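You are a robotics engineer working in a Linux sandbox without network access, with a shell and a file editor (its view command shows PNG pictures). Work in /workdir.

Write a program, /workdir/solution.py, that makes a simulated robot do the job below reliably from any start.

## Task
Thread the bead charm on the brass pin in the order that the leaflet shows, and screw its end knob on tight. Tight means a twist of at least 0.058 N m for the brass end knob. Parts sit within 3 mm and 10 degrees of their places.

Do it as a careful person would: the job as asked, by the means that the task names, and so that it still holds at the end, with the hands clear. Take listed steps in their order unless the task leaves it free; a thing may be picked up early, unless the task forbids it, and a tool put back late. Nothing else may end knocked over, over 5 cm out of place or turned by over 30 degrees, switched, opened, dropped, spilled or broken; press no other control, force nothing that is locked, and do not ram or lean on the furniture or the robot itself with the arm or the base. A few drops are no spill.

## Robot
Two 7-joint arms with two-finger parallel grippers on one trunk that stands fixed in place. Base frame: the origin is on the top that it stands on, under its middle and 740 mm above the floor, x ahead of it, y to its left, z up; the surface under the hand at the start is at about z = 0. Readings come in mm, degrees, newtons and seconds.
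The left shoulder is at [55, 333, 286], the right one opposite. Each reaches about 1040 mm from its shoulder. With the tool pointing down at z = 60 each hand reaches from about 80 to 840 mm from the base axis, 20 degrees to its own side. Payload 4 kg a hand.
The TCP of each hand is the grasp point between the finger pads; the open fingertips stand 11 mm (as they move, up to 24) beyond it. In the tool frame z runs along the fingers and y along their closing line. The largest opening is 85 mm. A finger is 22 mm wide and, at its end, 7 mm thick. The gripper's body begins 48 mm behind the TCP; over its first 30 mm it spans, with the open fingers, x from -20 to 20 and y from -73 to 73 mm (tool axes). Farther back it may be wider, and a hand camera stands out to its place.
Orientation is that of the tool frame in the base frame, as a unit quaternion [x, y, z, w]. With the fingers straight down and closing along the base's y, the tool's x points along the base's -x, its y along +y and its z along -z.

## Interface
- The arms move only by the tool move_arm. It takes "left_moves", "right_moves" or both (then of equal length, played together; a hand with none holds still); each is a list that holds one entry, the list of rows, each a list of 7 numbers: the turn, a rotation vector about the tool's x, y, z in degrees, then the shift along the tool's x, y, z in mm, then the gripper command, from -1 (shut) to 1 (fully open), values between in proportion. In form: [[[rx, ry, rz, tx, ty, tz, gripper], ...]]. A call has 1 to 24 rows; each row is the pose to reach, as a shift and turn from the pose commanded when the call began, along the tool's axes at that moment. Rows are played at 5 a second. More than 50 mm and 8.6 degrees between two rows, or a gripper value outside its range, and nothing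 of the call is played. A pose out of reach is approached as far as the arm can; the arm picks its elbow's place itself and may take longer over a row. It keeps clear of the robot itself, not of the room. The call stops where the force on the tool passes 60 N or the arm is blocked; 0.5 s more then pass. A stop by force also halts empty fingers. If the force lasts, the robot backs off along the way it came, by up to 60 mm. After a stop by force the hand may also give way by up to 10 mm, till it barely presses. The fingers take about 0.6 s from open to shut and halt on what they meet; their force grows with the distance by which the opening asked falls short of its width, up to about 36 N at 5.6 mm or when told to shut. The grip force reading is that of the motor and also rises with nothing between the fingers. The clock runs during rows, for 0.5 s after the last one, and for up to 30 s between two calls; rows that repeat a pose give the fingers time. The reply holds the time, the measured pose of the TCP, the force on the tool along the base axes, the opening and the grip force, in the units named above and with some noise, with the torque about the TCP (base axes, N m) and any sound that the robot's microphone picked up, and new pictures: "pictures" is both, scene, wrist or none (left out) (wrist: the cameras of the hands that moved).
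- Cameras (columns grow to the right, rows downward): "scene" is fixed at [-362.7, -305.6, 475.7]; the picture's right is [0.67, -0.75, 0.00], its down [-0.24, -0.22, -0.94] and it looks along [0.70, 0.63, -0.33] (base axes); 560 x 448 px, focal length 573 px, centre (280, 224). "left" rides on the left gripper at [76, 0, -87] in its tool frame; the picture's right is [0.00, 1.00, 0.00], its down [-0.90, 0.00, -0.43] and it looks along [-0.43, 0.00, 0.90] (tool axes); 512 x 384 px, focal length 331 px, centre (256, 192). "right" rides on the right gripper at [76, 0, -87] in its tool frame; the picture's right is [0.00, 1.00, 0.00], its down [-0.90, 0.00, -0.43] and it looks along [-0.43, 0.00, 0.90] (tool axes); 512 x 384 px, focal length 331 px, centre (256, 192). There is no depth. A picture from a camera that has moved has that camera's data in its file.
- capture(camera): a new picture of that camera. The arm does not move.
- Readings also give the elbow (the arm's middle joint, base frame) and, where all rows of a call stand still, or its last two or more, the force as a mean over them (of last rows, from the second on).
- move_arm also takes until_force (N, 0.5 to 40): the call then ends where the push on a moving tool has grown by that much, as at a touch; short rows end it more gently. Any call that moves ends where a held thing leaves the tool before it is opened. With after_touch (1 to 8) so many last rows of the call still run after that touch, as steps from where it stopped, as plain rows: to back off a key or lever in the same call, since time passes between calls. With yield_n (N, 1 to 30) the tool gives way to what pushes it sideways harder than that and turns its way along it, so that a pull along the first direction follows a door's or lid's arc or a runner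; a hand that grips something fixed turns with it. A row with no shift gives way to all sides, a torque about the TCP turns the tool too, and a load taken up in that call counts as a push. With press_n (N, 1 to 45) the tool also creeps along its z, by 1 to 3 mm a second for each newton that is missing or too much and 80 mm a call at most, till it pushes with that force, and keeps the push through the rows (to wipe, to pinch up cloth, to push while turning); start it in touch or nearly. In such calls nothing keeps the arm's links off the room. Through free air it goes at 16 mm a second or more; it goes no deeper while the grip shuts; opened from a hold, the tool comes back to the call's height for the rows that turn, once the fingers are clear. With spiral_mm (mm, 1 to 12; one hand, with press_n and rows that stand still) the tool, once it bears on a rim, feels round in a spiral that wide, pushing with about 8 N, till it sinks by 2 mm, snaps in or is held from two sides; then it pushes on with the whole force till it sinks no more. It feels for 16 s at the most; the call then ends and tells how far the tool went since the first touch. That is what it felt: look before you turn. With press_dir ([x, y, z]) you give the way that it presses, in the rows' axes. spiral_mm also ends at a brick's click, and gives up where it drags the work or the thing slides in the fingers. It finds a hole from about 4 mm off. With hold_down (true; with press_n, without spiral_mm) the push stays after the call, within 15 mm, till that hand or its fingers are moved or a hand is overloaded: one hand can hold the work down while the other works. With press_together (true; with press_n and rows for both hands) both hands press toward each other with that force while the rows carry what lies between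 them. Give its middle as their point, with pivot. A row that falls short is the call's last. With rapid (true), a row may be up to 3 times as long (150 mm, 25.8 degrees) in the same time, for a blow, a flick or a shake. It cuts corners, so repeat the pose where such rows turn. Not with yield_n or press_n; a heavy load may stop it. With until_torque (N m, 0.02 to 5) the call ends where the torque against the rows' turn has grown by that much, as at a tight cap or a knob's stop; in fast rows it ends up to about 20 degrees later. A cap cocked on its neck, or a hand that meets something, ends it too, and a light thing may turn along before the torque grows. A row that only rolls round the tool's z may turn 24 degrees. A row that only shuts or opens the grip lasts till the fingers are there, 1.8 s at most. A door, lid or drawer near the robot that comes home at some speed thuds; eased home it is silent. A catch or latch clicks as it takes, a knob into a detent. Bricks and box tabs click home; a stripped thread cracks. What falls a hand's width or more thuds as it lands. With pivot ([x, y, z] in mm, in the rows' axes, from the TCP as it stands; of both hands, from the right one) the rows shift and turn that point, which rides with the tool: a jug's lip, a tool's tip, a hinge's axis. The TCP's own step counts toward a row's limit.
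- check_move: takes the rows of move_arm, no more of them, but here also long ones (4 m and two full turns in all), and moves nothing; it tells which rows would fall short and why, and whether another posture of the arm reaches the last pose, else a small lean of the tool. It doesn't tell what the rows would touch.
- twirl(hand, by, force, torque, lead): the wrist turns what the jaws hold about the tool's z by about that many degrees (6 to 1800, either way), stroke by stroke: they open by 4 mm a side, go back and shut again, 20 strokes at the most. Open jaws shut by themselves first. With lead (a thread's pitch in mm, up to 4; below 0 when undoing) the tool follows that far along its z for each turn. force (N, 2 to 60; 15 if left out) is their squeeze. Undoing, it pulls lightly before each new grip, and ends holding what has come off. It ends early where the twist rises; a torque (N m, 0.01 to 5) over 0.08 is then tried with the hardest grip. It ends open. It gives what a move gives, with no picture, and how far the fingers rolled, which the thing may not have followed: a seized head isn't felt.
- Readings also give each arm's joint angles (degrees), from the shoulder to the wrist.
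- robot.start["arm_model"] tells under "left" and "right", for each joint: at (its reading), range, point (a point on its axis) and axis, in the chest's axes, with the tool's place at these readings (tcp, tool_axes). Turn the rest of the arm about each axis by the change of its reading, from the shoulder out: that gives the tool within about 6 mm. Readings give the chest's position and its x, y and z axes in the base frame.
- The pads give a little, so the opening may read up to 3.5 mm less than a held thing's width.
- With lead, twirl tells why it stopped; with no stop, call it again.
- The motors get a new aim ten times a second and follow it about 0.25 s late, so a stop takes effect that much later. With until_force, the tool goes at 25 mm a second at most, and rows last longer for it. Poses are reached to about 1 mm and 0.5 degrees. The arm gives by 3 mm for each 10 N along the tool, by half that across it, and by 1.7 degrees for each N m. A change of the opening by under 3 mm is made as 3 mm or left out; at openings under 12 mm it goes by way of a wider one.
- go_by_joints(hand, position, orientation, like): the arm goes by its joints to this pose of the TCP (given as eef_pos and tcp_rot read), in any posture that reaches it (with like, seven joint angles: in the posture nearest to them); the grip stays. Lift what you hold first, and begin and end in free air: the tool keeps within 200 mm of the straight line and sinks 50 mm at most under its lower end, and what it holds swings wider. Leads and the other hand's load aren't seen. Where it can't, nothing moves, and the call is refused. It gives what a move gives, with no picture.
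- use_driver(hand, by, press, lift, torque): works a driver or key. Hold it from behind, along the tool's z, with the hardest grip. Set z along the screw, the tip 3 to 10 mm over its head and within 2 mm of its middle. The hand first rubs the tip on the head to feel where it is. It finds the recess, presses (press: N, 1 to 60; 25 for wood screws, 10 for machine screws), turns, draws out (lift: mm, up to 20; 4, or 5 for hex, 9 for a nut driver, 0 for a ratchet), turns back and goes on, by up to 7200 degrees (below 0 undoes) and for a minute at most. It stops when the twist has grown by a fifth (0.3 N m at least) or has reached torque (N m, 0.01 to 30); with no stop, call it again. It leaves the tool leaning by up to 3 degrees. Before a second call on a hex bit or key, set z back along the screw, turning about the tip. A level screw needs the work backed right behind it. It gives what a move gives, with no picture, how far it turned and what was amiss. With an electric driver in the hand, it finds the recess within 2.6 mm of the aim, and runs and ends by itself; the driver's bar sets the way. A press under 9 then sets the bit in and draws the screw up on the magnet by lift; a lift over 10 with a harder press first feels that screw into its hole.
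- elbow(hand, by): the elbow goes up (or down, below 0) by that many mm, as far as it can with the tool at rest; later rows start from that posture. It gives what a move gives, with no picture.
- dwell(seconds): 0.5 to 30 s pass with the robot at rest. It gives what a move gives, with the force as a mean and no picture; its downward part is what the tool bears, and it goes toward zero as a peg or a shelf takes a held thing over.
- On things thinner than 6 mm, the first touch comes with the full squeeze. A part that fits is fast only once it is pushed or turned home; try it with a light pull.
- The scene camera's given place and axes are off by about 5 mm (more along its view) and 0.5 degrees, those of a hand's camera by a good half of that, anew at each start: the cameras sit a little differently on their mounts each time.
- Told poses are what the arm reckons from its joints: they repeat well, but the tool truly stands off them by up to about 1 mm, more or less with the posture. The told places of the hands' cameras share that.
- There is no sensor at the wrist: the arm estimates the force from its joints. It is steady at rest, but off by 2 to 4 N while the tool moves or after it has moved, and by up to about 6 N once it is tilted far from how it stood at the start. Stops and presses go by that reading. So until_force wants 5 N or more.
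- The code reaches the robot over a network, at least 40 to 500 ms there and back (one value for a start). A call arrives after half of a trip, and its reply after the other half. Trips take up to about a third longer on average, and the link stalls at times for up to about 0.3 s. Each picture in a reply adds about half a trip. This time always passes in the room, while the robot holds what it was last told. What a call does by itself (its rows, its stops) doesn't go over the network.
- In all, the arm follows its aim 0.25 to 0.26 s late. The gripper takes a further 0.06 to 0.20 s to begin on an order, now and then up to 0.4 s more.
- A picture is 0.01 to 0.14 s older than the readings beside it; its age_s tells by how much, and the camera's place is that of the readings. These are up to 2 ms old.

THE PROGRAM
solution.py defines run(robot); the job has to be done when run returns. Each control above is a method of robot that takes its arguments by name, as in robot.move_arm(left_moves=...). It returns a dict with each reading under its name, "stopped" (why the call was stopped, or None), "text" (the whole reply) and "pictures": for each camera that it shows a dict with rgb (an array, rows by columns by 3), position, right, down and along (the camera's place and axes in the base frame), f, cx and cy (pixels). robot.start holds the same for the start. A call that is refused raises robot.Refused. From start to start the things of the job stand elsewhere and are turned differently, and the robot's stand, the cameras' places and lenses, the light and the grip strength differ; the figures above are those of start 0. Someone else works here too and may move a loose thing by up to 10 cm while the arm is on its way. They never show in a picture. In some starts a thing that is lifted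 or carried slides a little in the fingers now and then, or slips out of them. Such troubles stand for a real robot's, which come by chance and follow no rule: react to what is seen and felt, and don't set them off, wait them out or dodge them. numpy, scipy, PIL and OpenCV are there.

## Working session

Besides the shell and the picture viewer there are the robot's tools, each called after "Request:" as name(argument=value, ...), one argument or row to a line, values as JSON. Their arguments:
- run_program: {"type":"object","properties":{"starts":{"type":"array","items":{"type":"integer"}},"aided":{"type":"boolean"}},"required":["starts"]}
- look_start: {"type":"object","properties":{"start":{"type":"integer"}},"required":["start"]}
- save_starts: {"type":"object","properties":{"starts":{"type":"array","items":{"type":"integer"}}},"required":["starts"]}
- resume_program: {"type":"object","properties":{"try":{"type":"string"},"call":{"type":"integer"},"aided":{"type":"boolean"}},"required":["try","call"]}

Start 0 reads:
clock: 0.0
left_eef_pos: [224.3, 300.8, 349.6]
left_tcp_rot: [0.001, 1.0, -0.002, -0.002]
left_wrist_force: [0.0, 0.0, 0.0]
left_torque: [0.0, 0.0, 0.0]
left_width: 85.3
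left_finger_force: 0.1
left_joint angles: [-61.5, -30.0, -33.5, 113.3, -16.1, 92.5, -148.9]
left_elbow: [-47.0, 145.0, 648.0]
right_eef_pos: [371.7, 59.8, 261.9]
right_tcp_rot: [0.001, 1.0, 0.001, 0.0]
right_wrist_force: [0.0, 0.0, 0.0]
right_torque: [0.0, 0.0, 0.0]
right_width: 85.3
right_finger_force: 0.1
right_joint angles: [51.0, 27.9, -0.2, 78.1, 0.1, 74.0, 128.7]
right_elbow: [188.0, -181.0, 658.0]
chest position: [-0.0, -0.1, 285.8]
chest axes: [[1.0, 0.0, 0.0], [0.0, 1.0, 0.0], [0.0, 0.0, 1.0]]
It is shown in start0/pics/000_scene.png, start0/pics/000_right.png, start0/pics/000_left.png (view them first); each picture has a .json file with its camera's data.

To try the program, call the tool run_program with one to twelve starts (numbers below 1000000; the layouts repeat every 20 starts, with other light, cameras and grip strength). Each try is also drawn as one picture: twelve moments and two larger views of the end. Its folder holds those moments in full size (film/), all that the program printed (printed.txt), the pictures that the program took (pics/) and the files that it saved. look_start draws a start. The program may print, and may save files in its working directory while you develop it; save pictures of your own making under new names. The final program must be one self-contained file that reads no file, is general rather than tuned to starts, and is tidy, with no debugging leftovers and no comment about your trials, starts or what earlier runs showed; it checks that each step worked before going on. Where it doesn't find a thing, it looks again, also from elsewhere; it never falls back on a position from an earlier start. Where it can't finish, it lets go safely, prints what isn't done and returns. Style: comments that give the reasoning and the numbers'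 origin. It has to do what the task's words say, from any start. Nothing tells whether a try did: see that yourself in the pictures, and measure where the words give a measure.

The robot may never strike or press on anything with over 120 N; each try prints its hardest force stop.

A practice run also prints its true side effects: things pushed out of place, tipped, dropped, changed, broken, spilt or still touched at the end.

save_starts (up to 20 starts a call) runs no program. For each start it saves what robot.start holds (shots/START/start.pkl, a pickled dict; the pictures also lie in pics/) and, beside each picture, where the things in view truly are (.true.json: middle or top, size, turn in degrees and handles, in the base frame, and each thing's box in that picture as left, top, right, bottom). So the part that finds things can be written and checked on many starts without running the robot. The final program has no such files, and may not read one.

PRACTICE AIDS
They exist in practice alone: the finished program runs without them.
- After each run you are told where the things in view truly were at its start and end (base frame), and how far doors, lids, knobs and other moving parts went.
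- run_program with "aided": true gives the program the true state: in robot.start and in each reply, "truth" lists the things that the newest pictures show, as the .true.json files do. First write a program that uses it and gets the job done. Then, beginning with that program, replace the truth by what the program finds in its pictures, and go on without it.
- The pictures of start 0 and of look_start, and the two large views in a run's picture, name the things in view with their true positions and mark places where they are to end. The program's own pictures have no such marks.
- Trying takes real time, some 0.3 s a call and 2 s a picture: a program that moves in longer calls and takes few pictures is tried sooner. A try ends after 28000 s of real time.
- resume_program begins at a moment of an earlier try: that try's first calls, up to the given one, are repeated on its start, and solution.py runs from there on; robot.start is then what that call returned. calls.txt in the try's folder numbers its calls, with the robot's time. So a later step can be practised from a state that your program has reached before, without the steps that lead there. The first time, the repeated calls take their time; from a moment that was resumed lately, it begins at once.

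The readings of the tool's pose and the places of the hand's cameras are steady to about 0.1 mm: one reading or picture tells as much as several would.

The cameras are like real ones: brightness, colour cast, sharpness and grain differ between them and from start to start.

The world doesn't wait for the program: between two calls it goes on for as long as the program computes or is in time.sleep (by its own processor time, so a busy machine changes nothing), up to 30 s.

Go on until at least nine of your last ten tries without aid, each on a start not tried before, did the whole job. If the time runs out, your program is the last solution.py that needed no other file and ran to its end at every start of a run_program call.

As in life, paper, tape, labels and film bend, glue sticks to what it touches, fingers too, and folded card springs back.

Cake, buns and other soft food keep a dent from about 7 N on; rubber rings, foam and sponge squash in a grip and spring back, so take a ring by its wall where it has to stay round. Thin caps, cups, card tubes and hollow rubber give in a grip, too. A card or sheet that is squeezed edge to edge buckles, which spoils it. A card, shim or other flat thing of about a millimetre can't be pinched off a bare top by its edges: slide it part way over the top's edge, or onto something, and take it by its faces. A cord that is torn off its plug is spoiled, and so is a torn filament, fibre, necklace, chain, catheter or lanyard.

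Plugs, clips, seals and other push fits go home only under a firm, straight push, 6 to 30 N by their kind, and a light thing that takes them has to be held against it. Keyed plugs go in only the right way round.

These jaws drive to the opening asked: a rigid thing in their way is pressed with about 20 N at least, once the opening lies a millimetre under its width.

```bash
cd /workdir; ls -laR . | head -50; cat start0/pics/*.json; nproc; python3 -V; pip list 2>/dev/null
```

```text
.:
total 16
drwxr-xr-x  4 agent agent 4096 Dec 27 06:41 .
drwxr-xr-x 22 root  root  4096 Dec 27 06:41 ..
drwxr-xr-x  2 agent agent 4096 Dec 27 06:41 pics
drwxr-xr-x  3 agent agent 4096 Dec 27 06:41 start0

./pics:
total 8
drwxr-xr-x 2 agent agent 4096 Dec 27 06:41 .
drwxr-xr-x 4 agent agent 4096 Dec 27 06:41 ..

./start0:
total 12
drwxr-xr-x 3 agent agent 4096 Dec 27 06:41 .
drwxr-xr-x 4 agent agent 4096 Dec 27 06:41 ..
drwxr-xr-x 2 agent agent 4096 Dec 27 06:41 pics

./start0/pics:
total 800
drwxr-xr-x 2 agent agent   4096 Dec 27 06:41 .
drwxr-xr-x 3 agent agent   4096 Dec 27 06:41 ..
-rw-r--r-- 1 agent agent    193 Jan  1  1970 000_left.json
-rw-r--r-- 1 agent agent 226005 Jan  1  1970 000_left.png
-rw-r--r-- 1 agent agent    189 Jan  1  1970 000_right.json
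-rw-r--r-- 1 agent agent 258773 Jan  1  1970 000_right.png
-rw-r--r-- 1 agent agent    197 Jan  1  1970 000_scene.json
-rw-r--r-- 1 agent agent 307099 Jan  1  1970 000_scene.png
{"position": [148.9, 301.3, 436.8], "right": [0.0013, 1.0, -0.0013], "down": [0.9032, -0.0006, 0.4292], "along": [0.4292, -0.0018, -0.9032], "f": 330.7, "cx": 256.0, "cy": 192.0, "age_s": 0.03}{"position": [295.9, 59.3, 348.2], "right": [0.0008, 1.0, 0.0025], "down": [0.902, -0.0018, 0.4318], "along": [0.4318, 0.0019, -0.9019], "f": 330.7, "cx": 256.0, "cy": 192.0, "age_s": 0.05}{"position": [-362.7, -305.6, 475.7], "right": [0.6657, -0.7462, 0.0], "down": [-0.2449, -0.2184, -0.9446], "along": [0.7049, 0.6289, -0.3281], "f": 573.4, "cx": 280.0, "cy": 224.0, "age_s": 0.073}2
Python 3.13.15
```

View /workdir/start0/pics/000_scene.png

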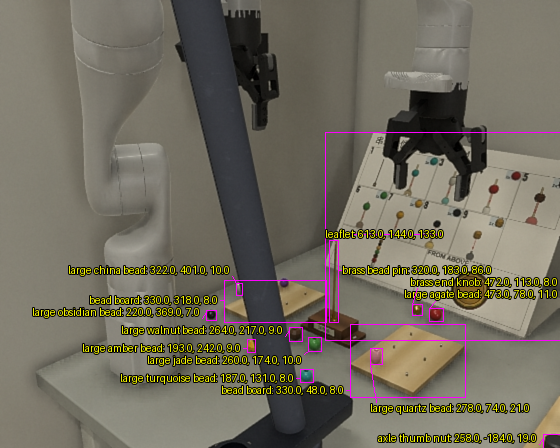

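View /workdir/start0/pics/000_right.png

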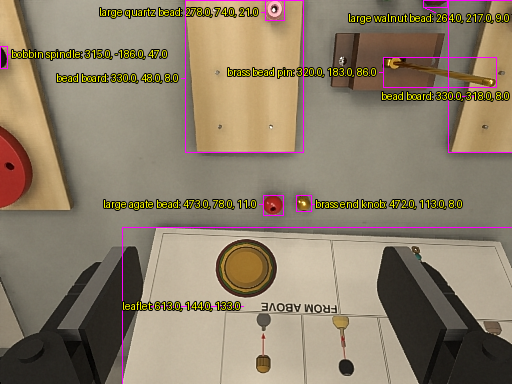

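View /workdir/start0/pics/000_left.png

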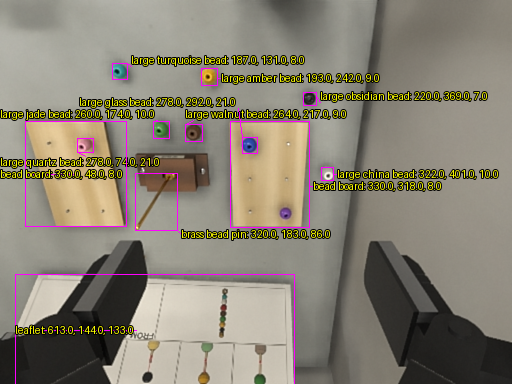

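Request:
save_starts(
  starts=[0,1,2,3,4,5,6,7,8,9,10,11,12,13,14,15,16,17,18,19],
)

```text
shots/0: start.pkl, pics/000_scene.true.json, pics/000_right.true.json, pics/000_left.true.json
shots/1: start.pkl, pics/000_scene.true.json, pics/000_right.true.json, pics/000_left.true.json
shots/2: start.pkl, pics/000_scene.true.json, pics/000_right.true.json, pics/000_left.true.json
shots/3: start.pkl, pics/000_scene.true.json, pics/000_right.true.json, pics/000_left.true.json
shots/4: start.pkl, pics/000_scene.true.json, pics/000_right.true.json, pics/000_left.true.json
shots/5: start.pkl, pics/000_scene.true.json, pics/000_right.true.json, pics/000_left.true.json
shots/6: start.pkl, pics/000_scene.true.json, pics/000_right.true.json, pics/000_left.true.json
shots/7: start.pkl, pics/000_scene.true.json, pics/000_right.true.json, pics/000_left.true.json
shots/8: start.pkl, pics/000_scene.true.json, pics/000_right.true.json, pics/000_left.true.json
shots/9: start.pkl, pics/000_scene.true.json, pics/000_right.true.json, pics/000_left.true.json
shots/10: start.pkl, pics/000_scene.true.json, pics/000_right.true.json, pics/000_left.true.json
shots/11: start.pkl, pics/000_scene.true.json, pics/000_right.true.json, pics/000_left.true.json
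shots/12: start.pkl, pics/000_scene.true.json, pics/000_right.true.json, pics/000_left.true.json
shots/13: start.pkl, pics/000_scene.true.json, pics/000_right.true.json, pics/000_left.true.json
shots/14: start.pkl, pics/000_scene.true.json, pics/000_right.true.json, pics/000_left.true.json
shots/15: start.pkl, pics/000_scene.true.json, pics/000_right.true.json, pics/000_left.true.json
shots/16: start.pkl, pics/000_scene.true.json, pics/000_right.true.json, pics/000_left.true.json
shots/17: start.pkl, pics/000_scene.true.json, pics/000_right.true.json, pics/000_left.true.json
shots/18: start.pkl, pics/000_scene.true.json, pics/000_right.true.json, pics/000_left.true.json
shots/19: start.pkl, pics/000_scene.true.json, pics/000_right.true.json, pics/000_left.true.json
```

```bash
cd /workdir; python3 -c "
import numpy, scipy, cv2, PIL; print(numpy.__version__, scipy.__version__, cv2.__version__, PIL.__version__)
import pkgutil; print([m.name for m in pkgutil.iter_modules() if not m.name.startswith('_')][-200:])"; free -g
```

```text
2.3.5 1.16.1 4.12.0 12.3.0
['cv2', 'robot_link', 'abc', 'antigravity', 'argparse', 'ast', 'asyncio', 'base64', 'bdb', 'bisect', 'bz2', 'cProfile', 'calendar', 'cmd', 'code', 'codecs', 'codeop', 'collections', 'colorsys', 'compileall', 'concurrent', 'configparser', 'contextlib', 'contextvars', 'copy', 'copyreg', 'csv', 'ctypes', 'curses', 'dataclasses', 'datetime', 'dbm', 'decimal', 'difflib', 'dis', 'doctest', 'email', 'encodings', 'ensurepip', 'enum', 'filecmp', 'fileinput', 'fnmatch', 'fractions', 'ftplib', 'functools', 'genericpath', 'getopt', 'getpass', 'gettext', 'glob', 'graphlib', 'gzip', 'hashlib', 'heapq', 'hmac', 'html', 'http', 'idlelib', 'imaplib', 'importlib', 'inspect', 'io', 'ipaddress', 'json', 'keyword', 'linecache', 'locale',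 'logging', 'lzma', 'mailbox', 'mimetypes', 'modulefinder', 'multiprocessing', 'netrc', 'ntpath', 'nturl2path', 'numbers', 'opcode', 'operator', 'optparse', 'os', 'pathlib', 'pdb', 'pickle', 'pickletools', 'pkgutil', 'platform', 'plistlib', 'poplib', 'posixpath', 'pprint', 'profile', 'pstats', 'pty', 'py_compile', 'pyclbr', 'pydoc', 'pydoc_data', 'queue', 'quopri', 'random', 're', 'reprlib', 'rlcompleter', 'runpy', 'sched', 'secrets', 'selectors', 'shelve', 'shlex', 'shutil', 'signal', 'site', 'smtplib', 'socket', 'socketserver', 'sqlite3', 'sre_compile', 'sre_constants', 'sre_parse', 'ssl', 'stat', 'statistics', 'string', 'stringprep', 'struct', 'subprocess', 'symtable', 'sysconfig', 'tabnanny', 'tarfile', 'tempfile', 'test', 'textwrap', 'this', 'threading', 'timeit', 'tkinter', 'token', 'tokenize', 'tomllib', 'trace', 'traceback', 'tracemalloc', 'tty', 'turtle', 'turtledemo', 'types', 'typing', 'unittest', 'urllib', 'uuid', 'venv', 'warnings', 'wave', 'weakref', 'webbrowser', 'wsgiref', 'xml', 'xmlrpc', 'zipapp', 'zipfile', 'zipimport', 'zoneinfo', 'array', 'binascii', 'cmath', 'fcntl', 'grp', 'math', 'mmap', 'pyexpat', 'readline', 'resource', 'select', 'syslog', 'termios', 'unicodedata', 'xxlimited', 'xxlimited_35', 'xxsubtype', 'zlib', 'OpenGL', 'PIL', 'absl', 'etils', 'fsspec', 'glfw', 'importlib_resources', 'mujoco', 'numpy', 'scipy', 'typing_extensions', 'zipp']
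               total        used        free      shared  buff/cache   available
Mem:               3           0           3           0           0           3
Swap:              0           0           0
```

```bash
cd /workdir; ls -R shots/0; cat shots/0/pics/000_scene.true.json; echo; cat shots/0/pics/000_left.true.json; echo; python3 -c "
import pickle
s=pickle.load(open('shots/0/start.pkl','rb'))
for k,v in s.items():
    if k=='pictures':
        for c,p in v.items(): print(c,{a:(b.shape if a=='rgb' else b) for a,b in p.items()})
    else: print(k,v)
"
```

```text
shots/0:
pics
start.pkl

shots/0/pics:
000_left.json
000_left.png
000_left.true.json
000_right.json
000_right.png
000_right.true.json
000_scene.json
000_scene.png
000_scene.true.json
{"time_s": 0.0, "things": [{"name": "large turquoise bead", "centre": [187.0, 131.0, 8.0], "size": [18.0, 18.0, 16.0], "yaw": 49.0, "tilt": 0, "foot_top_z": [0.0, 16.0], "box": [300, 369, 313, 382]}, {"name": "large china bead", "centre": [322.0, 401.0, 10.0], "size": [16.0, 16.0, 20.0], "yaw": 69.0, "tilt": 0, "foot_top_z": [0.0, 20.0], "box": [236, 283, 242, 295]}, {"name": "large agate bead", "centre": [473.0, 78.0, 11.0], "size": [23.0, 23.0, 21.0], "yaw": 89.0, "tilt": 0, "foot_top_z": [0.0, 22.0], "box": [429, 308, 443, 321]}, {"name": "large walnut bead", "centre": [264.0, 217.0, 9.0], "size": [21.0, 21.0, 18.0], "yaw": 175.0, "tilt": 0, "foot_top_z": [0.0, 18.0], "box": [289, 327, 302, 341]}, {"name": "large jade bead", "centre": [260.0, 174.0, 10.0], "size": [21.0, 21.0, 19.0], "yaw": 163.0, "tilt": 0, "foot_top_z": [0.0, 19.0], "box": [308, 337, 321, 351]}, {"name": "large amber bead", "centre": [193.0, 242.0, 9.0], "size": [20.0, 20.0, 18.0], "yaw": -79.0, "tilt": 0, "foot_top_z": [0.0, 18.0], "box": [247, 339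, 255, 352]}, {"name": "large obsidian bead", "centre": [220.0, 369.0, 7.0], "size": [17.0, 17.0, 15.0], "yaw": -82.0, "tilt": 0, "foot_top_z": [0.0, 15.0], "box": [206, 310, 216, 320]}, {"name": "brass end knob", "centre": [472.0, 113.0, 8.0], "size": [16.0, 16.0, 17.0], "yaw": 148.0, "tilt": 0, "foot_top_z": [0.0, 17.0], "box": [412, 304, 422, 315]}, {"name": "brass bead pin", "centre": [320.0, 183.0, 86.0], "size": [18.0, 9.0, 155.0], "yaw": -90.0, "tilt": 0, "foot_top_z": [8.0, 163.0], "box": [329, 240, 338, 322]}, {"name": "large quartz bead", "centre": [278.0, 74.0, 21.0], "size": [16.0, 16.0, 20.0], "yaw": -90.0, "tilt": 0, "foot_top_z": [11.0, 31.0], "box": [370, 348, 382, 364]}, {"name": "bead board", "centre": [330.0, 48.0, 8.0], "size": [104.0, 160.0, 16.0], "yaw": -90.0, "tilt": 0, "foot_top_z": [0.0, 16.0], "box": [350, 324, 465, 397]}, {"name": "leaflet", "centre": [613.0, 144.0, 133.0], "size": [420.0, 193.0, 265.0], "yaw": -93.0, "tilt": 0, "foot_top_z": [0.0, 265.0], "box": [325, 132, 560, 340]}, {"name": "large glass bead", "centre": [278.0, 292.0, 21.0], "size": [21.0, 21.0, 19.0], "yaw": -90.0, "tilt": 0, "foot_top_z": [11.0, 30.0]}, {"name": "bobbin spindle", "centre": [315.0, -186.0, 47.0], "size": [24.0, 24.0, 72.0], "yaw": -90.0, "tilt": 0, "foot_top_z": [11.0, 83.0]}, {"name": "bead board", "centre": [330.0, 318.0, 8.0], "size": [104.0, 160.0, 16.0], "yaw": -90.0, "tilt": 0, "foot_top_z": [0.0, 16.0], "box": [224, 280, 326, 322]}, {"name": "axle thumb nut", "centre": [258.0, -184.0, 19.0], "size": [25.0, 25.0, 16.0], "yaw": -90.0, "tilt": 0, "foot_top_z": [11.0, 27.0], "box": [543, 434, 560, 448]}]}
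{"time_s": 0.0, "things": [{"name": "large turquoise bead", "centre": [187.0, 131.0, 8.0], "size": [18.0, 18.0, 16.0], "yaw": 49.0, "tilt": 0, "foot_top_z": [0.0, 16.0], "box": [112, 63, 127, 79]}, {"name": "large china bead", "centre": [322.0, 401.0, 10.0], "size": [16.0, 16.0, 20.0], "yaw": 69.0, "tilt": 0, "foot_top_z": [0.0, 20.0], "box": [321, 167, 333, 180]}, {"name": "large agate bead", "centre": [473.0, 78.0, 11.0], "size": [23.0, 23.0, 21.0], "yaw": 89.0, "tilt": 0, "foot_top_z": [0.0, 22.0]}, {"name": "large walnut bead", "centre": [264.0, 217.0, 9.0], "size": [21.0, 21.0, 18.0], "yaw": 175.0, "tilt": 0, "foot_top_z": [0.0, 18.0], "box": [185, 124, 202, 141]}, {"name": "large jade bead", "centre": [260.0, 174.0, 10.0], "size": [21.0, 21.0, 19.0], "yaw": 163.0, "tilt": 0, "foot_top_z": [0.0, 19.0], "box": [153, 121, 169, 138]}, {"name": "large amber bead", "centre": [193.0, 242.0, 9.0], "size": [20.0, 20.0, 18.0], "yaw": -79.0, "tilt": 0, "foot_top_z": [0.0, 18.0], "box": [201, 68, 217, 85]}, {"name": "large obsidian bead", "centre": [220.0, 369.0, 7.0], "size": [17.0, 17.0, 15.0], "yaw": -82.0, "tilt": 0, "foot_top_z": [0.0, 15.0], "box": [303, 92, 316, 105]}, {"name": "brass end knob", "centre": [472.0, 113.0, 8.0], "size": [16.0, 16.0, 17.0], "yaw": 148.0, "tilt": 0, "foot_top_z": [0.0, 17.0]}, {"name": "brass bead pin", "centre": [320.0, 183.0, 86.0], "size": [18.0, 9.0, 155.0], "yaw": -90.0, "tilt": 0, "foot_top_z": [8.0, 163.0], "box": [135, 173, 177, 230]}, {"name": "large quartz bead", "centre": [278.0, 74.0, 21.0], "size": [16.0, 16.0, 20.0], "yaw": -90.0, "tilt": 0, "foot_top_z": [11.0, 31.0], "box": [77, 138, 93, 152]}, {"name": "bead board", "centre": [330.0, 48.0, 8.0], "size": [104.0, 160.0, 16.0], "yaw": -90.0, "tilt": 0, "foot_top_z": [0.0, 16.0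], "box": [25, 121, 126, 226]}, {"name": "leaflet", "centre": [613.0, 144.0, 133.0], "size": [420.0, 193.0, 265.0], "yaw": -93.0, "tilt": 0, "foot_top_z": [0.0, 265.0], "box": [15, 274, 294, 384]}, {"name": "large glass bead", "centre": [278.0, 292.0, 21.0], "size": [21.0, 21.0, 19.0], "yaw": -90.0, "tilt": 0, "foot_top_z": [11.0, 30.0], "box": [242, 137, 257, 153]}, {"name": "bobbin spindle", "centre": [315.0, -186.0, 47.0], "size": [24.0, 24.0, 72.0], "yaw": -90.0, "tilt": 0, "foot_top_z": [11.0, 83.0]}, {"name": "bead board", "centre": [330.0, 318.0, 8.0], "size": [104.0, 160.0, 16.0], "yaw": -90.0, "tilt": 0, "foot_top_z": [0.0, 16.0], "box": [230, 121, 309, 227]}, {"name": "axle thumb nut", "centre": [258.0, -184.0, 19.0], "size": [25.0, 25.0, 16.0], "yaw": -90.0, "tilt": 0, "foot_top_z": [11.0, 27.0]}]}
stopped None
text clock: 0.0
left_eef_pos: [224.3, 300.8, 349.6]
left_tcp_rot: [0.001, 1.0, -0.002, -0.002]
left_wrist_force: [0.0, 0.0, 0.0]
left_torque: [0.0, 0.0, 0.0]
left_width: 85.3
left_finger_force: 0.1
left_joint angles: [-61.5, -30.0, -33.5, 113.3, -16.1, 92.5, -148.9]
left_elbow: [-47.0, 145.0, 648.0]
right_eef_pos: [371.7, 59.8, 261.9]
right_tcp_rot: [0.001, 1.0, 0.001, 0.0]
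right_wrist_force: [0.0, 0.0, 0.0]
right_torque: [0.0, 0.0, 0.0]
right_width: 85.3
right_finger_force: 0.1
right_joint angles: [51.0, 27.9, -0.2, 78.1, 0.1, 74.0, 128.7]
right_elbow: [188.0, -181.0, 658.0]
chest position: [-0.0, -0.1, 285.8]
chest axes: [[1.0, 0.0, 0.0], [0.0, 1.0, 0.0], [0.0, 0.0, 1.0]]
clock 0.0
left_eef_pos [224.3, 300.8, 349.6]
left_tcp_rot [0.001, 1.0, -0.002, -0.002]
left_wrist_force [0.0, 0.0, 0.0]
left_torque [0.0, 0.0, 0.0]
left_width 85.3
left_finger_force 0.1
left_joint angles [-61.5, -30.0, -33.5, 113.3, -16.1, 92.5, -148.9]
left_elbow [-47.0, 145.0, 648.0]
right_eef_pos [371.7, 59.8, 261.9]
right_tcp_rot [0.001, 1.0, 0.001, 0.0]
right_wrist_force [0.0, 0.0, 0.0]
right_torque [0.0, 0.0, 0.0]
right_width 85.3
right_finger_force 0.1
right_joint angles [51.0, 27.9, -0.2, 78.1, 0.1, 74.0, 128.7]
right_elbow [188.0, -181.0, 658.0]
chest position [-0.0, -0.1, 285.8]
chest axes [[1.0, 0.0, 0.0], [0.0, 1.0, 0.0], [0.0, 0.0, 1.0]]
scene {'position': array([-362.7, -305.6,  475.7]), 'right': array([ 0.6657, -0.7462,  0.    ]), 'down': array([-0.2449, -0.2184, -0.9446]), 'along': array([ 0.7049,  0.6289, -0.3281]), 'f': 573.4, 'cx': 280.0, 'cy': 224.0, 'age_s': 0.073, 'rgb': (448, 560, 3)}
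right {'position': array([295.9,  59.3, 348.2]), 'right': array([8.0e-04, 1.0e+00, 2.5e-03]), 'down': array([ 0.902 , -0.0018,  0.4318]), 'along': array([ 0.4318,  0.0019, -0.9019]), 'f': 330.7, 'cx': 256.0, 'cy': 192.0, 'age_s': 0.05, 'rgb': (384, 512, 3)}
left {'position': array([148.9, 301.3, 436.8]), 'right': array([ 0.0013,  1.    , -0.0013]), 'down': array([ 9.032e-01, -6.000e-04,  4.292e-01]), 'along': array([ 0.4292, -0.0018, -0.9032]), 'f': 330.7, 'cx': 256.0, 'cy': 192.0, 'age_s': 0.03, 'rgb': (384, 512, 3)}
arm_model {'left': {'at': [-61.53, -30.03, -33.53, 113.34, -16.11, 92.51, -148.85], 'range': [[-175.0, 175.0], [-126.0, 126.0], [-175.0, 175.0], [2.0, 145.0], [-175.0, 175.0], [-117.0, 117.0], [-175.0, 175.0]], 'point': [[60.0, 330.0, -128.3], [55.3, 332.6, 0.0], [-0.5, 243.1, 182.2], [-47.5, 145.3, 362.6], [134.2, 247.4, 369.1], [225.0, 301.8, 373.4], [224.6, 301.2, 205.9]], 'axis': [[0.0, 0.0, -1.0], [-0.8791, 0.4766, 0.0], [-0.2385, -0.4399, 0.8658], [-0.5048, 0.8178, 0.2764], [0.8562, 0.515, 0.04], [-0.5154, 0.8569, -0.0009], [-0.0027, -0.0027, -1.0]], 'slides': [False, False, False, False, False, False, False], 'tcp': [224.3, 300.9, 63.9], 'tool_axes': [[-1.0, 0.0022, 0.0027], [0.0021, 1.0, -0.0027], [-0.0027, -0.0027, -1.0]]}, 'right': {'at': [51.03, 27.86, -0.23, 78.12, 0.07, 73.96, 128.65], 'range': [[-175.0, 175.0], [-126.0, 126.0], [-175.0, 175.0], [2.0, 145.0], [-175.0, 175.0], [-117.0, 117.0], [-175.0, 175.0]], 'point': [[60.0, -330.0, -128.3], [64.2, -333.4, 0.0], [131.0, -261.0, 186.0], [187.8, -180.5, 372.0], [308.2, -20.2, 314.7], [371.8, 59.3, 285.5], [371.7, 59.7, 118.1]], 'axis': [[0.0, 0.0, 1.0], [-0.7775, 0.6289, 0.0], [-0.2939, -0.3633, -0.8841], [-0.7797, 0.6261, 0.0019], [-0.6015, -0.75, 0.2753], [-0.78, 0.6258, 0.0007], [-0.0002, -0.0012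, 1.0]], 'slides': [False, False, False, False, False, False, False], 'tcp': [371.7, 59.8, -24.0], 'tool_axes': [[-1.0, 0.0015, -0.0002], [0.0015, 1.0, 0.0012], [0.0002, 0.0012, -1.0]]}}
```

```bash
cd /workdir; mkdir -p v; cat > mont.py <<'E'
import sys, cv2, numpy as np
def mont(files,out,cols,scale=1):
    ims=[cv2.imread(f) if isinstance(f,str) else f for f in files]
    h=max(i.shape[0] for i in ims); w=max(i.shape[1] for i in ims)
    rows=(len(ims)+cols-1)//cols
    M=np.zeros((rows*h,cols*w,3),np.uint8)
    for k,i in enumerate(ims):
        M[k//cols*h:k//cols*h+i.shape[0],k%cols*w:k%cols*w+i.shape[1]]=i
    if scale!=1: M=cv2.resize(M,None,fx=scale,fy=scale,interpolation=cv2.INTER_CUBIC if scale>1 else cv2.INTER_AREA)
    cv2.imwrite(out,M)
if __name__=='__main__':
    mont(sys.argv[4:],sys.argv[1],int(sys.argv[2]),float(sys.argv[3]))
E
python3 mont.py v/a.png 3 1 $(for i in 0 1 2 3; do for c in scene left right; do echo shots/$i/pics/000_$c.png; done; done)
python3 mont.py v/b.png 4 0.8 $(for i in $(seq 4 19); do echo shots/$i/pics/000_scene.png; done)
python3 - <<'E'
import json,pickle
for i in range(20):
    T={}
    for c in ['scene','left','right']:
        for t in json.load(open(f'shots/{i}/pics/000_{c}.true.json'))['things']:
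            T[(t['name'],tuple(t['centre']))]=t
    s=pickle.load(open(f'shots/{i}/start.pkl','rb'))
    print('---',i,s['left_eef_pos'],s['right_eef_pos'],s['chest position'],s['scene']['position'] if 'scene' in s else '', list(s.get('pictures',{}).keys()))
    if i<4:
      for t in T.values(): print('   ',t['name'],t['centre'],t['size'],t['yaw'],t['tilt'],t['foot_top_z'])
    else:
      for t in T.values():
        if t['name'] in('leaflet','brass bead pin','brass end knob'): print('   ',t['name'],t['centre'],t['size'],t['yaw'],t['tilt'],t['foot_top_z'])
E
```

```text
--- 0 [224.3, 300.8, 349.6] [371.7, 59.8, 261.9] [-0.0, -0.1, 285.8]  ['scene', 'right', 'left']
    large turquoise bead [187.0, 131.0, 8.0] [18.0, 18.0, 16.0] 49.0 0 [0.0, 16.0]
    large china bead [322.0, 401.0, 10.0] [16.0, 16.0, 20.0] 69.0 0 [0.0, 20.0]
    large agate bead [473.0, 78.0, 11.0] [23.0, 23.0, 21.0] 89.0 0 [0.0, 22.0]
    large walnut bead [264.0, 217.0, 9.0] [21.0, 21.0, 18.0] 175.0 0 [0.0, 18.0]
    large jade bead [260.0, 174.0, 10.0] [21.0, 21.0, 19.0] 163.0 0 [0.0, 19.0]
    large amber bead [193.0, 242.0, 9.0] [20.0, 20.0, 18.0] -79.0 0 [0.0, 18.0]
    large obsidian bead [220.0, 369.0, 7.0] [17.0, 17.0, 15.0] -82.0 0 [0.0, 15.0]
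    brass end knob [472.0, 113.0, 8.0] [16.0, 16.0, 17.0] 148.0 0 [0.0, 17.0]
    brass bead pin [320.0, 183.0, 86.0] [18.0, 9.0, 155.0] -90.0 0 [8.0, 163.0]
    large quartz bead [278.0, 74.0, 21.0] [16.0, 16.0, 20.0] -90.0 0 [11.0, 31.0]
    bead board [330.0, 48.0, 8.0] [104.0, 160.0, 16.0] -90.0 0 [0.0, 16.0]
    leaflet [613.0, 144.0, 133.0] [420.0, 193.0, 265.0] -93.0 0 [0.0, 265.0]
    large glass bead [278.0, 292.0, 21.0] [21.0, 21.0, 19.0] -90.0 0 [11.0, 30.0]
    bobbin spindle [315.0, -186.0, 47.0] [24.0, 24.0, 72.0] -90.0 0 [11.0, 83.0]
    bead board [330.0, 318.0, 8.0] [104.0, 160.0, 16.0] -90.0 0 [0.0, 16.0]
    axle thumb nut [258.0, -184.0, 19.0] [25.0, 25.0, 16.0] -90.0 0 [11.0, 27.0]
--- 1 [235.1, 294.0, 283.3] [374.6, 34.0, 337.3] [0.1, -0.1, 285.8]  ['scene', 'right', 'left']
    large turquoise bead [278.0, 126.0, 19.0] [18.0, 18.0, 16.0] 140.0 0 [11.0, 27.0]
    large china bead [315.0, 451.0, 10.0] [16.0, 16.0, 20.0] -76.0 0 [0.0, 20.0]
    large agate bead [476.0, 147.0, 11.0] [23.0, 23.0, 21.0] 32.0 0 [0.0, 22.0]
    large walnut bead [333.0, 405.0, 21.0] [21.0, 21.0, 18.0] 50.0 5 [10.0, 31.0]
    large jade bead [414.0, 184.0, 10.0] [21.0, 21.0, 19.0] 85.0 0 [0.0, 19.0]
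    large amber bead [230.0, 234.0, 9.0] [20.0, 20.0, 18.0] 179.0 0 [0.0, 18.0]
    large obsidian bead [300.0, 297.0, 7.0] [17.0, 17.0, 15.0] 150.0 0 [0.0, 15.0]
    brass end knob [433.0, 113.0, 8.0] [16.0, 16.0, 17.0] 41.0 0 [0.0, 17.0]
    brass bead pin [320.0, 233.0, 86.0] [18.0, 9.0, 155.0] -90.0 0 [8.0, 163.0]
    large glass bead [278.0, 342.0, 21.0] [21.0, 21.0, 19.0] -90.0 0 [11.0, 30.0]
    bead board [330.0, 368.0, 8.0] [104.0, 160.0, 16.0] -90.0 0 [0.0, 16.0]
    large amethyst bead [382.0, 394.0, 19.0] [18.0, 18.0, 16.0] -90.0 0 [11.0, 27.0]
    bead board [275.0, 66.0, 8.0] [104.0, 160.0, 16.0] -59.0 0 [0.0, 16.0]
    bobbin spindle [315.0, -136.0, 47.0] [24.0, 24.0, 72.0] -90.0 0 [11.0, 83.0]
    large quartz bead [217.0, 61.0, 21.0] [16.0, 16.0, 20.0] -59.0 0 [11.0, 31.0]
    crank handle [315.0, -182.0, 40.0] [17.0, 17.0, 54.0] -90.0 0 [13.0, 67.0]
--- 2 [226.4, 300.6, 370.1] [376.1, 1.5, 345.2] [0.1, -0.0, 285.8]  ['scene', 'right', 'left']
    large turquoise bead [276.0, 244.0, 8.0] [18.0, 18.0, 16.0] -21.0 0 [0.0, 16.0]
    large china bead [450.0, 200.0, 10.0] [16.0, 16.0, 20.0] -78.0 0 [0.0, 20.0]
    large agate bead [194.0, 55.0, 11.0] [23.0, 23.0, 21.0] 86.0 0 [0.0, 22.0]
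    large walnut bead [404.0, 212.0, 9.0] [21.0, 21.0, 18.0] 120.0 0 [0.0, 18.0]
    large jade bead [314.0, 371.0, 21.0] [21.0, 21.0, 19.0] 88.0 0 [11.0, 30.0]
    large amber bead [345.0, 346.0, 9.0] [20.0, 20.0, 18.0] -30.0 0 [0.0, 18.0]
    large obsidian bead [287.0, 169.0, 7.0] [17.0, 17.0, 15.0] -31.0 0 [0.0, 15.0]
    brass end knob [434.0, 376.0, 8.0] [16.0, 16.0, 17.0] 155.0 0 [0.0, 17.0]
    brass bead pin [320.0, 233.0, 86.0] [18.0, 9.0, 155.0] -90.0 0 [8.0, 163.0]
    bobbin spindle [315.0, -136.0, 47.0] [24.0, 24.0, 72.0] -90.0 0 [11.0, 83.0]
    bead board [330.0, 98.0, 8.0] [104.0, 160.0, 16.0] -90.0 0 [0.0, 16.0]
    crank handle [315.0, -182.0, 40.0] [17.0, 17.0, 54.0] -90.0 0 [13.0, 67.0]
    large quartz bead [278.0, 124.0, 21.0] [16.0, 16.0, 20.0] -90.0 0 [11.0, 31.0]
    large glass bead [204.0, 388.0, 21.0] [21.0, 21.0, 19.0] -106.0 0 [11.0, 30.0]
    axle thumb nut [258.0, -134.0, 19.0] [25.0, 25.0, 16.0] -90.0 0 [11.0, 27.0]
    drive wheel [421.0, -182.0, 26.0] [100.0, 100.0, 30.0] -90.0 0 [11.0, 41.0]
--- 3 [386.2, 382.2, 360.8] [373.4, 45.3, 261.3] [0.0, 0.0, 285.7]  ['scene', 'right', 'left']
    large turquoise bead [326.0, 62.0, 19.0] [18.0, 18.0, 16.0] -174.0 0 [11.0, 27.0]
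    large china bead [375.0, 341.0, 21.0] [16.0, 16.0, 20.0] -177.0 0 [11.0, 31.0]
    large agate bead [202.0, 104.0, 11.0] [23.0, 23.0, 21.0] 72.0 0 [0.0, 22.0]
    large walnut bead [258.0, 436.0, 9.0] [21.0, 21.0, 18.0] 1.0 0 [0.0, 18.0]
    large jade bead [465.0, 162.0, 10.0] [21.0, 21.0, 19.0] 147.0 0 [0.0, 19.0]
    large amber bead [365.0, 239.0, 9.0] [20.0, 20.0, 18.0] -19.0 0 [0.0, 18.0]
    large obsidian bead [467.0, 325.0, 7.0] [17.0, 17.0, 15.0] -106.0 0 [0.0, 15.0]
    brass end knob [195.0, 200.0, 8.0] [16.0, 16.0, 17.0] -154.0 0 [0.0, 17.0]
    bead board [339.0, 75.0, 8.0] [104.0, 160.0, 16.0] -92.0 0 [0.0, 16.0]
    large quartz bead [288.0, 103.0, 21.0] [16.0, 16.0, 20.0] -92.0 0 [11.0, 31.0]
    brass bead pin [320.0, 233.0, 86.0] [18.0, 9.0, 155.0] -90.0 0 [8.0, 163.0]
    bobbin spindle [315.0, -136.0, 47.0] [24.0, 24.0, 72.0] -90.0 0 [11.0, 83.0]
    leaflet [617.0, 155.0, 133.0] [420.0, 193.0, 265.0] -89.0 0 [0.0, 265.0]
    crank handle [315.0, -182.0, 40.0] [17.0, 17.0, 54.0] -90.0 0 [13.0, 67.0]
    axle thumb nut [258.0, -134.0, 19.0] [25.0, 25.0, 16.0] -90.0 0 [11.0, 27.0]
    drive wheel [421.0, -182.0, 26.0] [100.0, 100.0, 30.0] -90.0 0 [11.0, 41.0]
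--- 4 [312.6, 337.3, 323.3] [372.6, 54.3, 331.9] [0.0, 0.0, 286.0]  ['scene', 'right', 'left']
    brass end knob [237.0, -71.0, 8.0] [16.0, 16.0, 17.0] -167.0 0 [0.0, 17.0]
    brass bead pin [270.0, 183.0, 86.0] [18.0, 9.0, 155.0] -90.0 0 [8.0, 163.0]
    leaflet [535.0, 174.0, 133.0] [420.0, 193.0, 265.0] -90.0 0 [0.0, 265.0]
--- 5 [426.5, 459.2, 344.3] [374.0, 39.7, 261.1] [-0.0, 0.1, 285.9]  ['scene', 'right', 'left']
    brass end knob [324.0, 427.0, 16.0] [16.0, 16.0, 17.0] 4.0 0 [8.0, 25.0]
    leaflet [590.0, 395.0, 133.0] [420.0, 193.0, 265.0] -91.0 0 [0.0, 265.0]
    brass bead pin [320.0, 383.0, 86.0] [18.0, 9.0, 155.0] -90.0 0 [8.0, 163.0]
--- 6 [333.5, 429.7, 365.4] [370.5, 64.6, 294.5] [0.1, -0.1, 285.7]  ['scene', 'right', 'left']
    brass end knob [429.0, 292.0, 8.0] [16.0, 16.0, 17.0] 99.0 0 [0.0, 17.0]
    brass bead pin [270.0, 283.0, 86.0] [18.0, 9.0, 155.0] -90.0 0 [8.0, 163.0]
    leaflet [565.0, 270.0, 133.0] [420.0, 193.0, 265.0] -93.0 0 [0.0, 265.0]
--- 7 [216.7, 307.4, 382.5] [372.0, 56.8, 311.6] [0.1, 0.2, 285.7]  ['scene', 'right', 'left']
    brass end knob [194.0, -24.0, 8.0] [16.0, 16.0, 17.0] -50.0 0 [0.0, 17.0]
    brass bead pin [320.0, 183.0, 86.0] [18.0, 9.0, 155.0] -90.0 0 [8.0, 163.0]
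    leaflet [623.0, 180.0, 133.0] [420.0, 193.0, 265.0] -92.0 0 [0.0, 265.0]
--- 8 [424.9, 458.0, 337.0] [375.0, 29.4, 360.4] [0.0, -0.1, 285.7]  ['scene', 'right', 'left']
    brass end knob [456.0, 389.0, 8.0] [16.0, 16.0, 17.0] 45.0 0 [0.0, 17.0]
    brass bead pin [320.0, 283.0, 86.0] [18.0, 9.0, 155.0] -90.0 0 [8.0, 163.0]
--- 9 [260.5, 271.4, 300.8] [369.2, 73.3, 377.6] [-0.1, 0.0, 285.6]  ['scene', 'right', 'left']
    brass end knob [402.0, 211.0, 8.0] [16.0, 16.0, 17.0] -99.0 0 [0.0, 17.0]
    brass bead pin [320.0, 183.0, 86.0] [18.0, 9.0, 155.0] -90.0 0 [8.0, 163.0]
    leaflet [591.0, 167.0, 133.0] [420.0, 193.0, 265.0] -90.0 0 [0.0, 265.0]
--- 10 [283.4, 362.1, 309.5] [373.4, 48.9, 357.3] [-0.1, -0.0, 285.8]  ['scene', 'right', 'left']
    brass end knob [358.0, 165.0, 8.0] [16.0, 16.0, 17.0] -52.0 0 [0.0, 17.0]
    brass bead pin [320.0, 183.0, 86.0] [18.0, 9.0, 155.0] -90.0 0 [8.0, 163.0]
    leaflet [600.0, 185.0, 133.0] [420.0, 193.0, 265.0] -88.0 0 [0.0, 265.0]
--- 11 [215.8, 307.4, 386.8] [375.8, 20.0, 286.1] [-0.1, 0.0, 285.8]  ['scene', 'right', 'left']
    brass end knob [219.0, -53.0, 8.0] [16.0, 16.0, 17.0] -126.0 0 [0.0, 17.0]
    brass bead pin [320.0, 183.0, 86.0] [18.0, 9.0, 155.0] -90.0 0 [8.0, 163.0]
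    leaflet [612.0, 149.0, 133.0] [420.0, 193.0, 265.0] -89.0 0 [0.0, 265.0]
--- 12 [308.6, 341.0, 386.5] [373.8, 44.5, 309.7] [0.0, -0.1, 285.6]  ['scene', 'right', 'left']
    brass end knob [237.0, 221.0, 8.0] [16.0, 16.0, 17.0] 2.0 0 [0.0, 17.0]
    brass bead pin [320.0, 183.0, 86.0] [18.0, 9.0, 155.0] -90.0 0 [8.0, 163.0]
    leaflet [614.0, 208.0, 133.0] [420.0, 193.0, 265.0] -86.0 0 [0.0, 265.0]
--- 13 [272.8, 370.1, 309.1] [375.1, 12.5, 344.0] [-0.0, -0.3, 285.8]  ['scene', 'right', 'left']
    brass end knob [458.0, 143.0, 8.0] [16.0, 16.0, 17.0] 138.0 0 [0.0, 17.0]
    brass bead pin [320.0, 233.0, 86.0] [18.0, 9.0, 155.0] -90.0 0 [8.0, 163.0]
--- 14 [303.6, 344.7, 328.8] [373.1, 47.7, 348.6] [-0.2, 0.1, 285.9]  ['scene', 'right', 'left']
    brass end knob [270.0, 24.0, 19.0] [16.0, 16.0, 17.0] 126.0 0 [11.0, 28.0]
    brass bead pin [320.0, 183.0, 86.0] [18.0, 9.0, 155.0] -90.0 0 [8.0, 163.0]
    leaflet [592.0, 169.0, 133.0] [420.0, 193.0, 265.0] -90.0 0 [0.0, 265.0]
--- 15 [269.2, 372.8, 384.6] [375.0, 28.7, 261.4] [0.1, -0.1, 285.7]  ['scene', 'right', 'left']
    brass end knob [449.0, 258.0, 8.0] [16.0, 16.0, 17.0] 53.0 0 [0.0, 17.0]
    brass bead pin [320.0, 183.0, 86.0] [18.0, 9.0, 155.0] -90.0 0 [8.0, 163.0]
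    leaflet [605.0, 67.0, 133.0] [420.0, 193.0, 265.0] -91.0 0 [0.0, 265.0]
--- 16 [372.2, 396.0, 350.7] [371.7, 62.9, 293.6] [0.0, -0.1, 285.8]  ['scene', 'right', 'left']
    brass end knob [158.0, 27.0, 8.0] [16.0, 16.0, 17.0] -154.0 0 [0.0, 17.0]
    brass bead pin [270.0, 233.0, 86.0] [18.0, 9.0, 155.0] -90.0 0 [8.0, 163.0]
    leaflet [571.0, 227.0, 133.0] [420.0, 193.0, 265.0] -92.0 0 [0.0, 265.0]
--- 17 [446.4, 461.8, 329.7] [375.4, 20.2, 299.7] [-0.0, 0.1, 285.8]  ['scene', 'right', 'left']
    brass end knob [261.0, 440.0, 8.0] [16.0, 16.0, 17.0] 21.0 0 [0.0, 17.0]
    leaflet [606.0, 354.0, 133.0] [420.0, 193.0, 265.0] -92.0 0 [0.0, 265.0]
    brass bead pin [320.0, 383.0, 86.0] [18.0, 9.0, 155.0] -90.0 0 [8.0, 163.0]
--- 18 [279.1, 365.8, 363.7] [376.0, 14.7, 285.4] [0.1, 0.1, 285.8]  ['scene', 'right', 'left']
    brass end knob [179.0, 146.0, 8.0] [16.0, 16.0, 17.0] 119.0 0 [0.0, 17.0]
    brass bead pin [320.0, 183.0, 86.0] [18.0, 9.0, 155.0] -90.0 0 [8.0, 163.0]
    leaflet [610.0, 196.0, 133.0] [420.0, 193.0, 265.0] -87.0 0 [0.0, 265.0]
--- 19 [308.4, 341.8, 312.2] [375.1, 12.2, 363.6] [0.2, -0.1, 285.8]  ['scene', 'right', 'left']
    brass end knob [374.0, 219.0, 8.0] [16.0, 16.0, 17.0] -151.0 0 [0.0, 17.0]
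    brass bead pin [320.0, 183.0, 86.0] [18.0, 9.0, 155.0] -90.0 0 [8.0, 163.0]
    leaflet [610.0, 120.0, 133.0] [420.0, 193.0, 265.0] -87.0 0 [0.0, 265.0]
```

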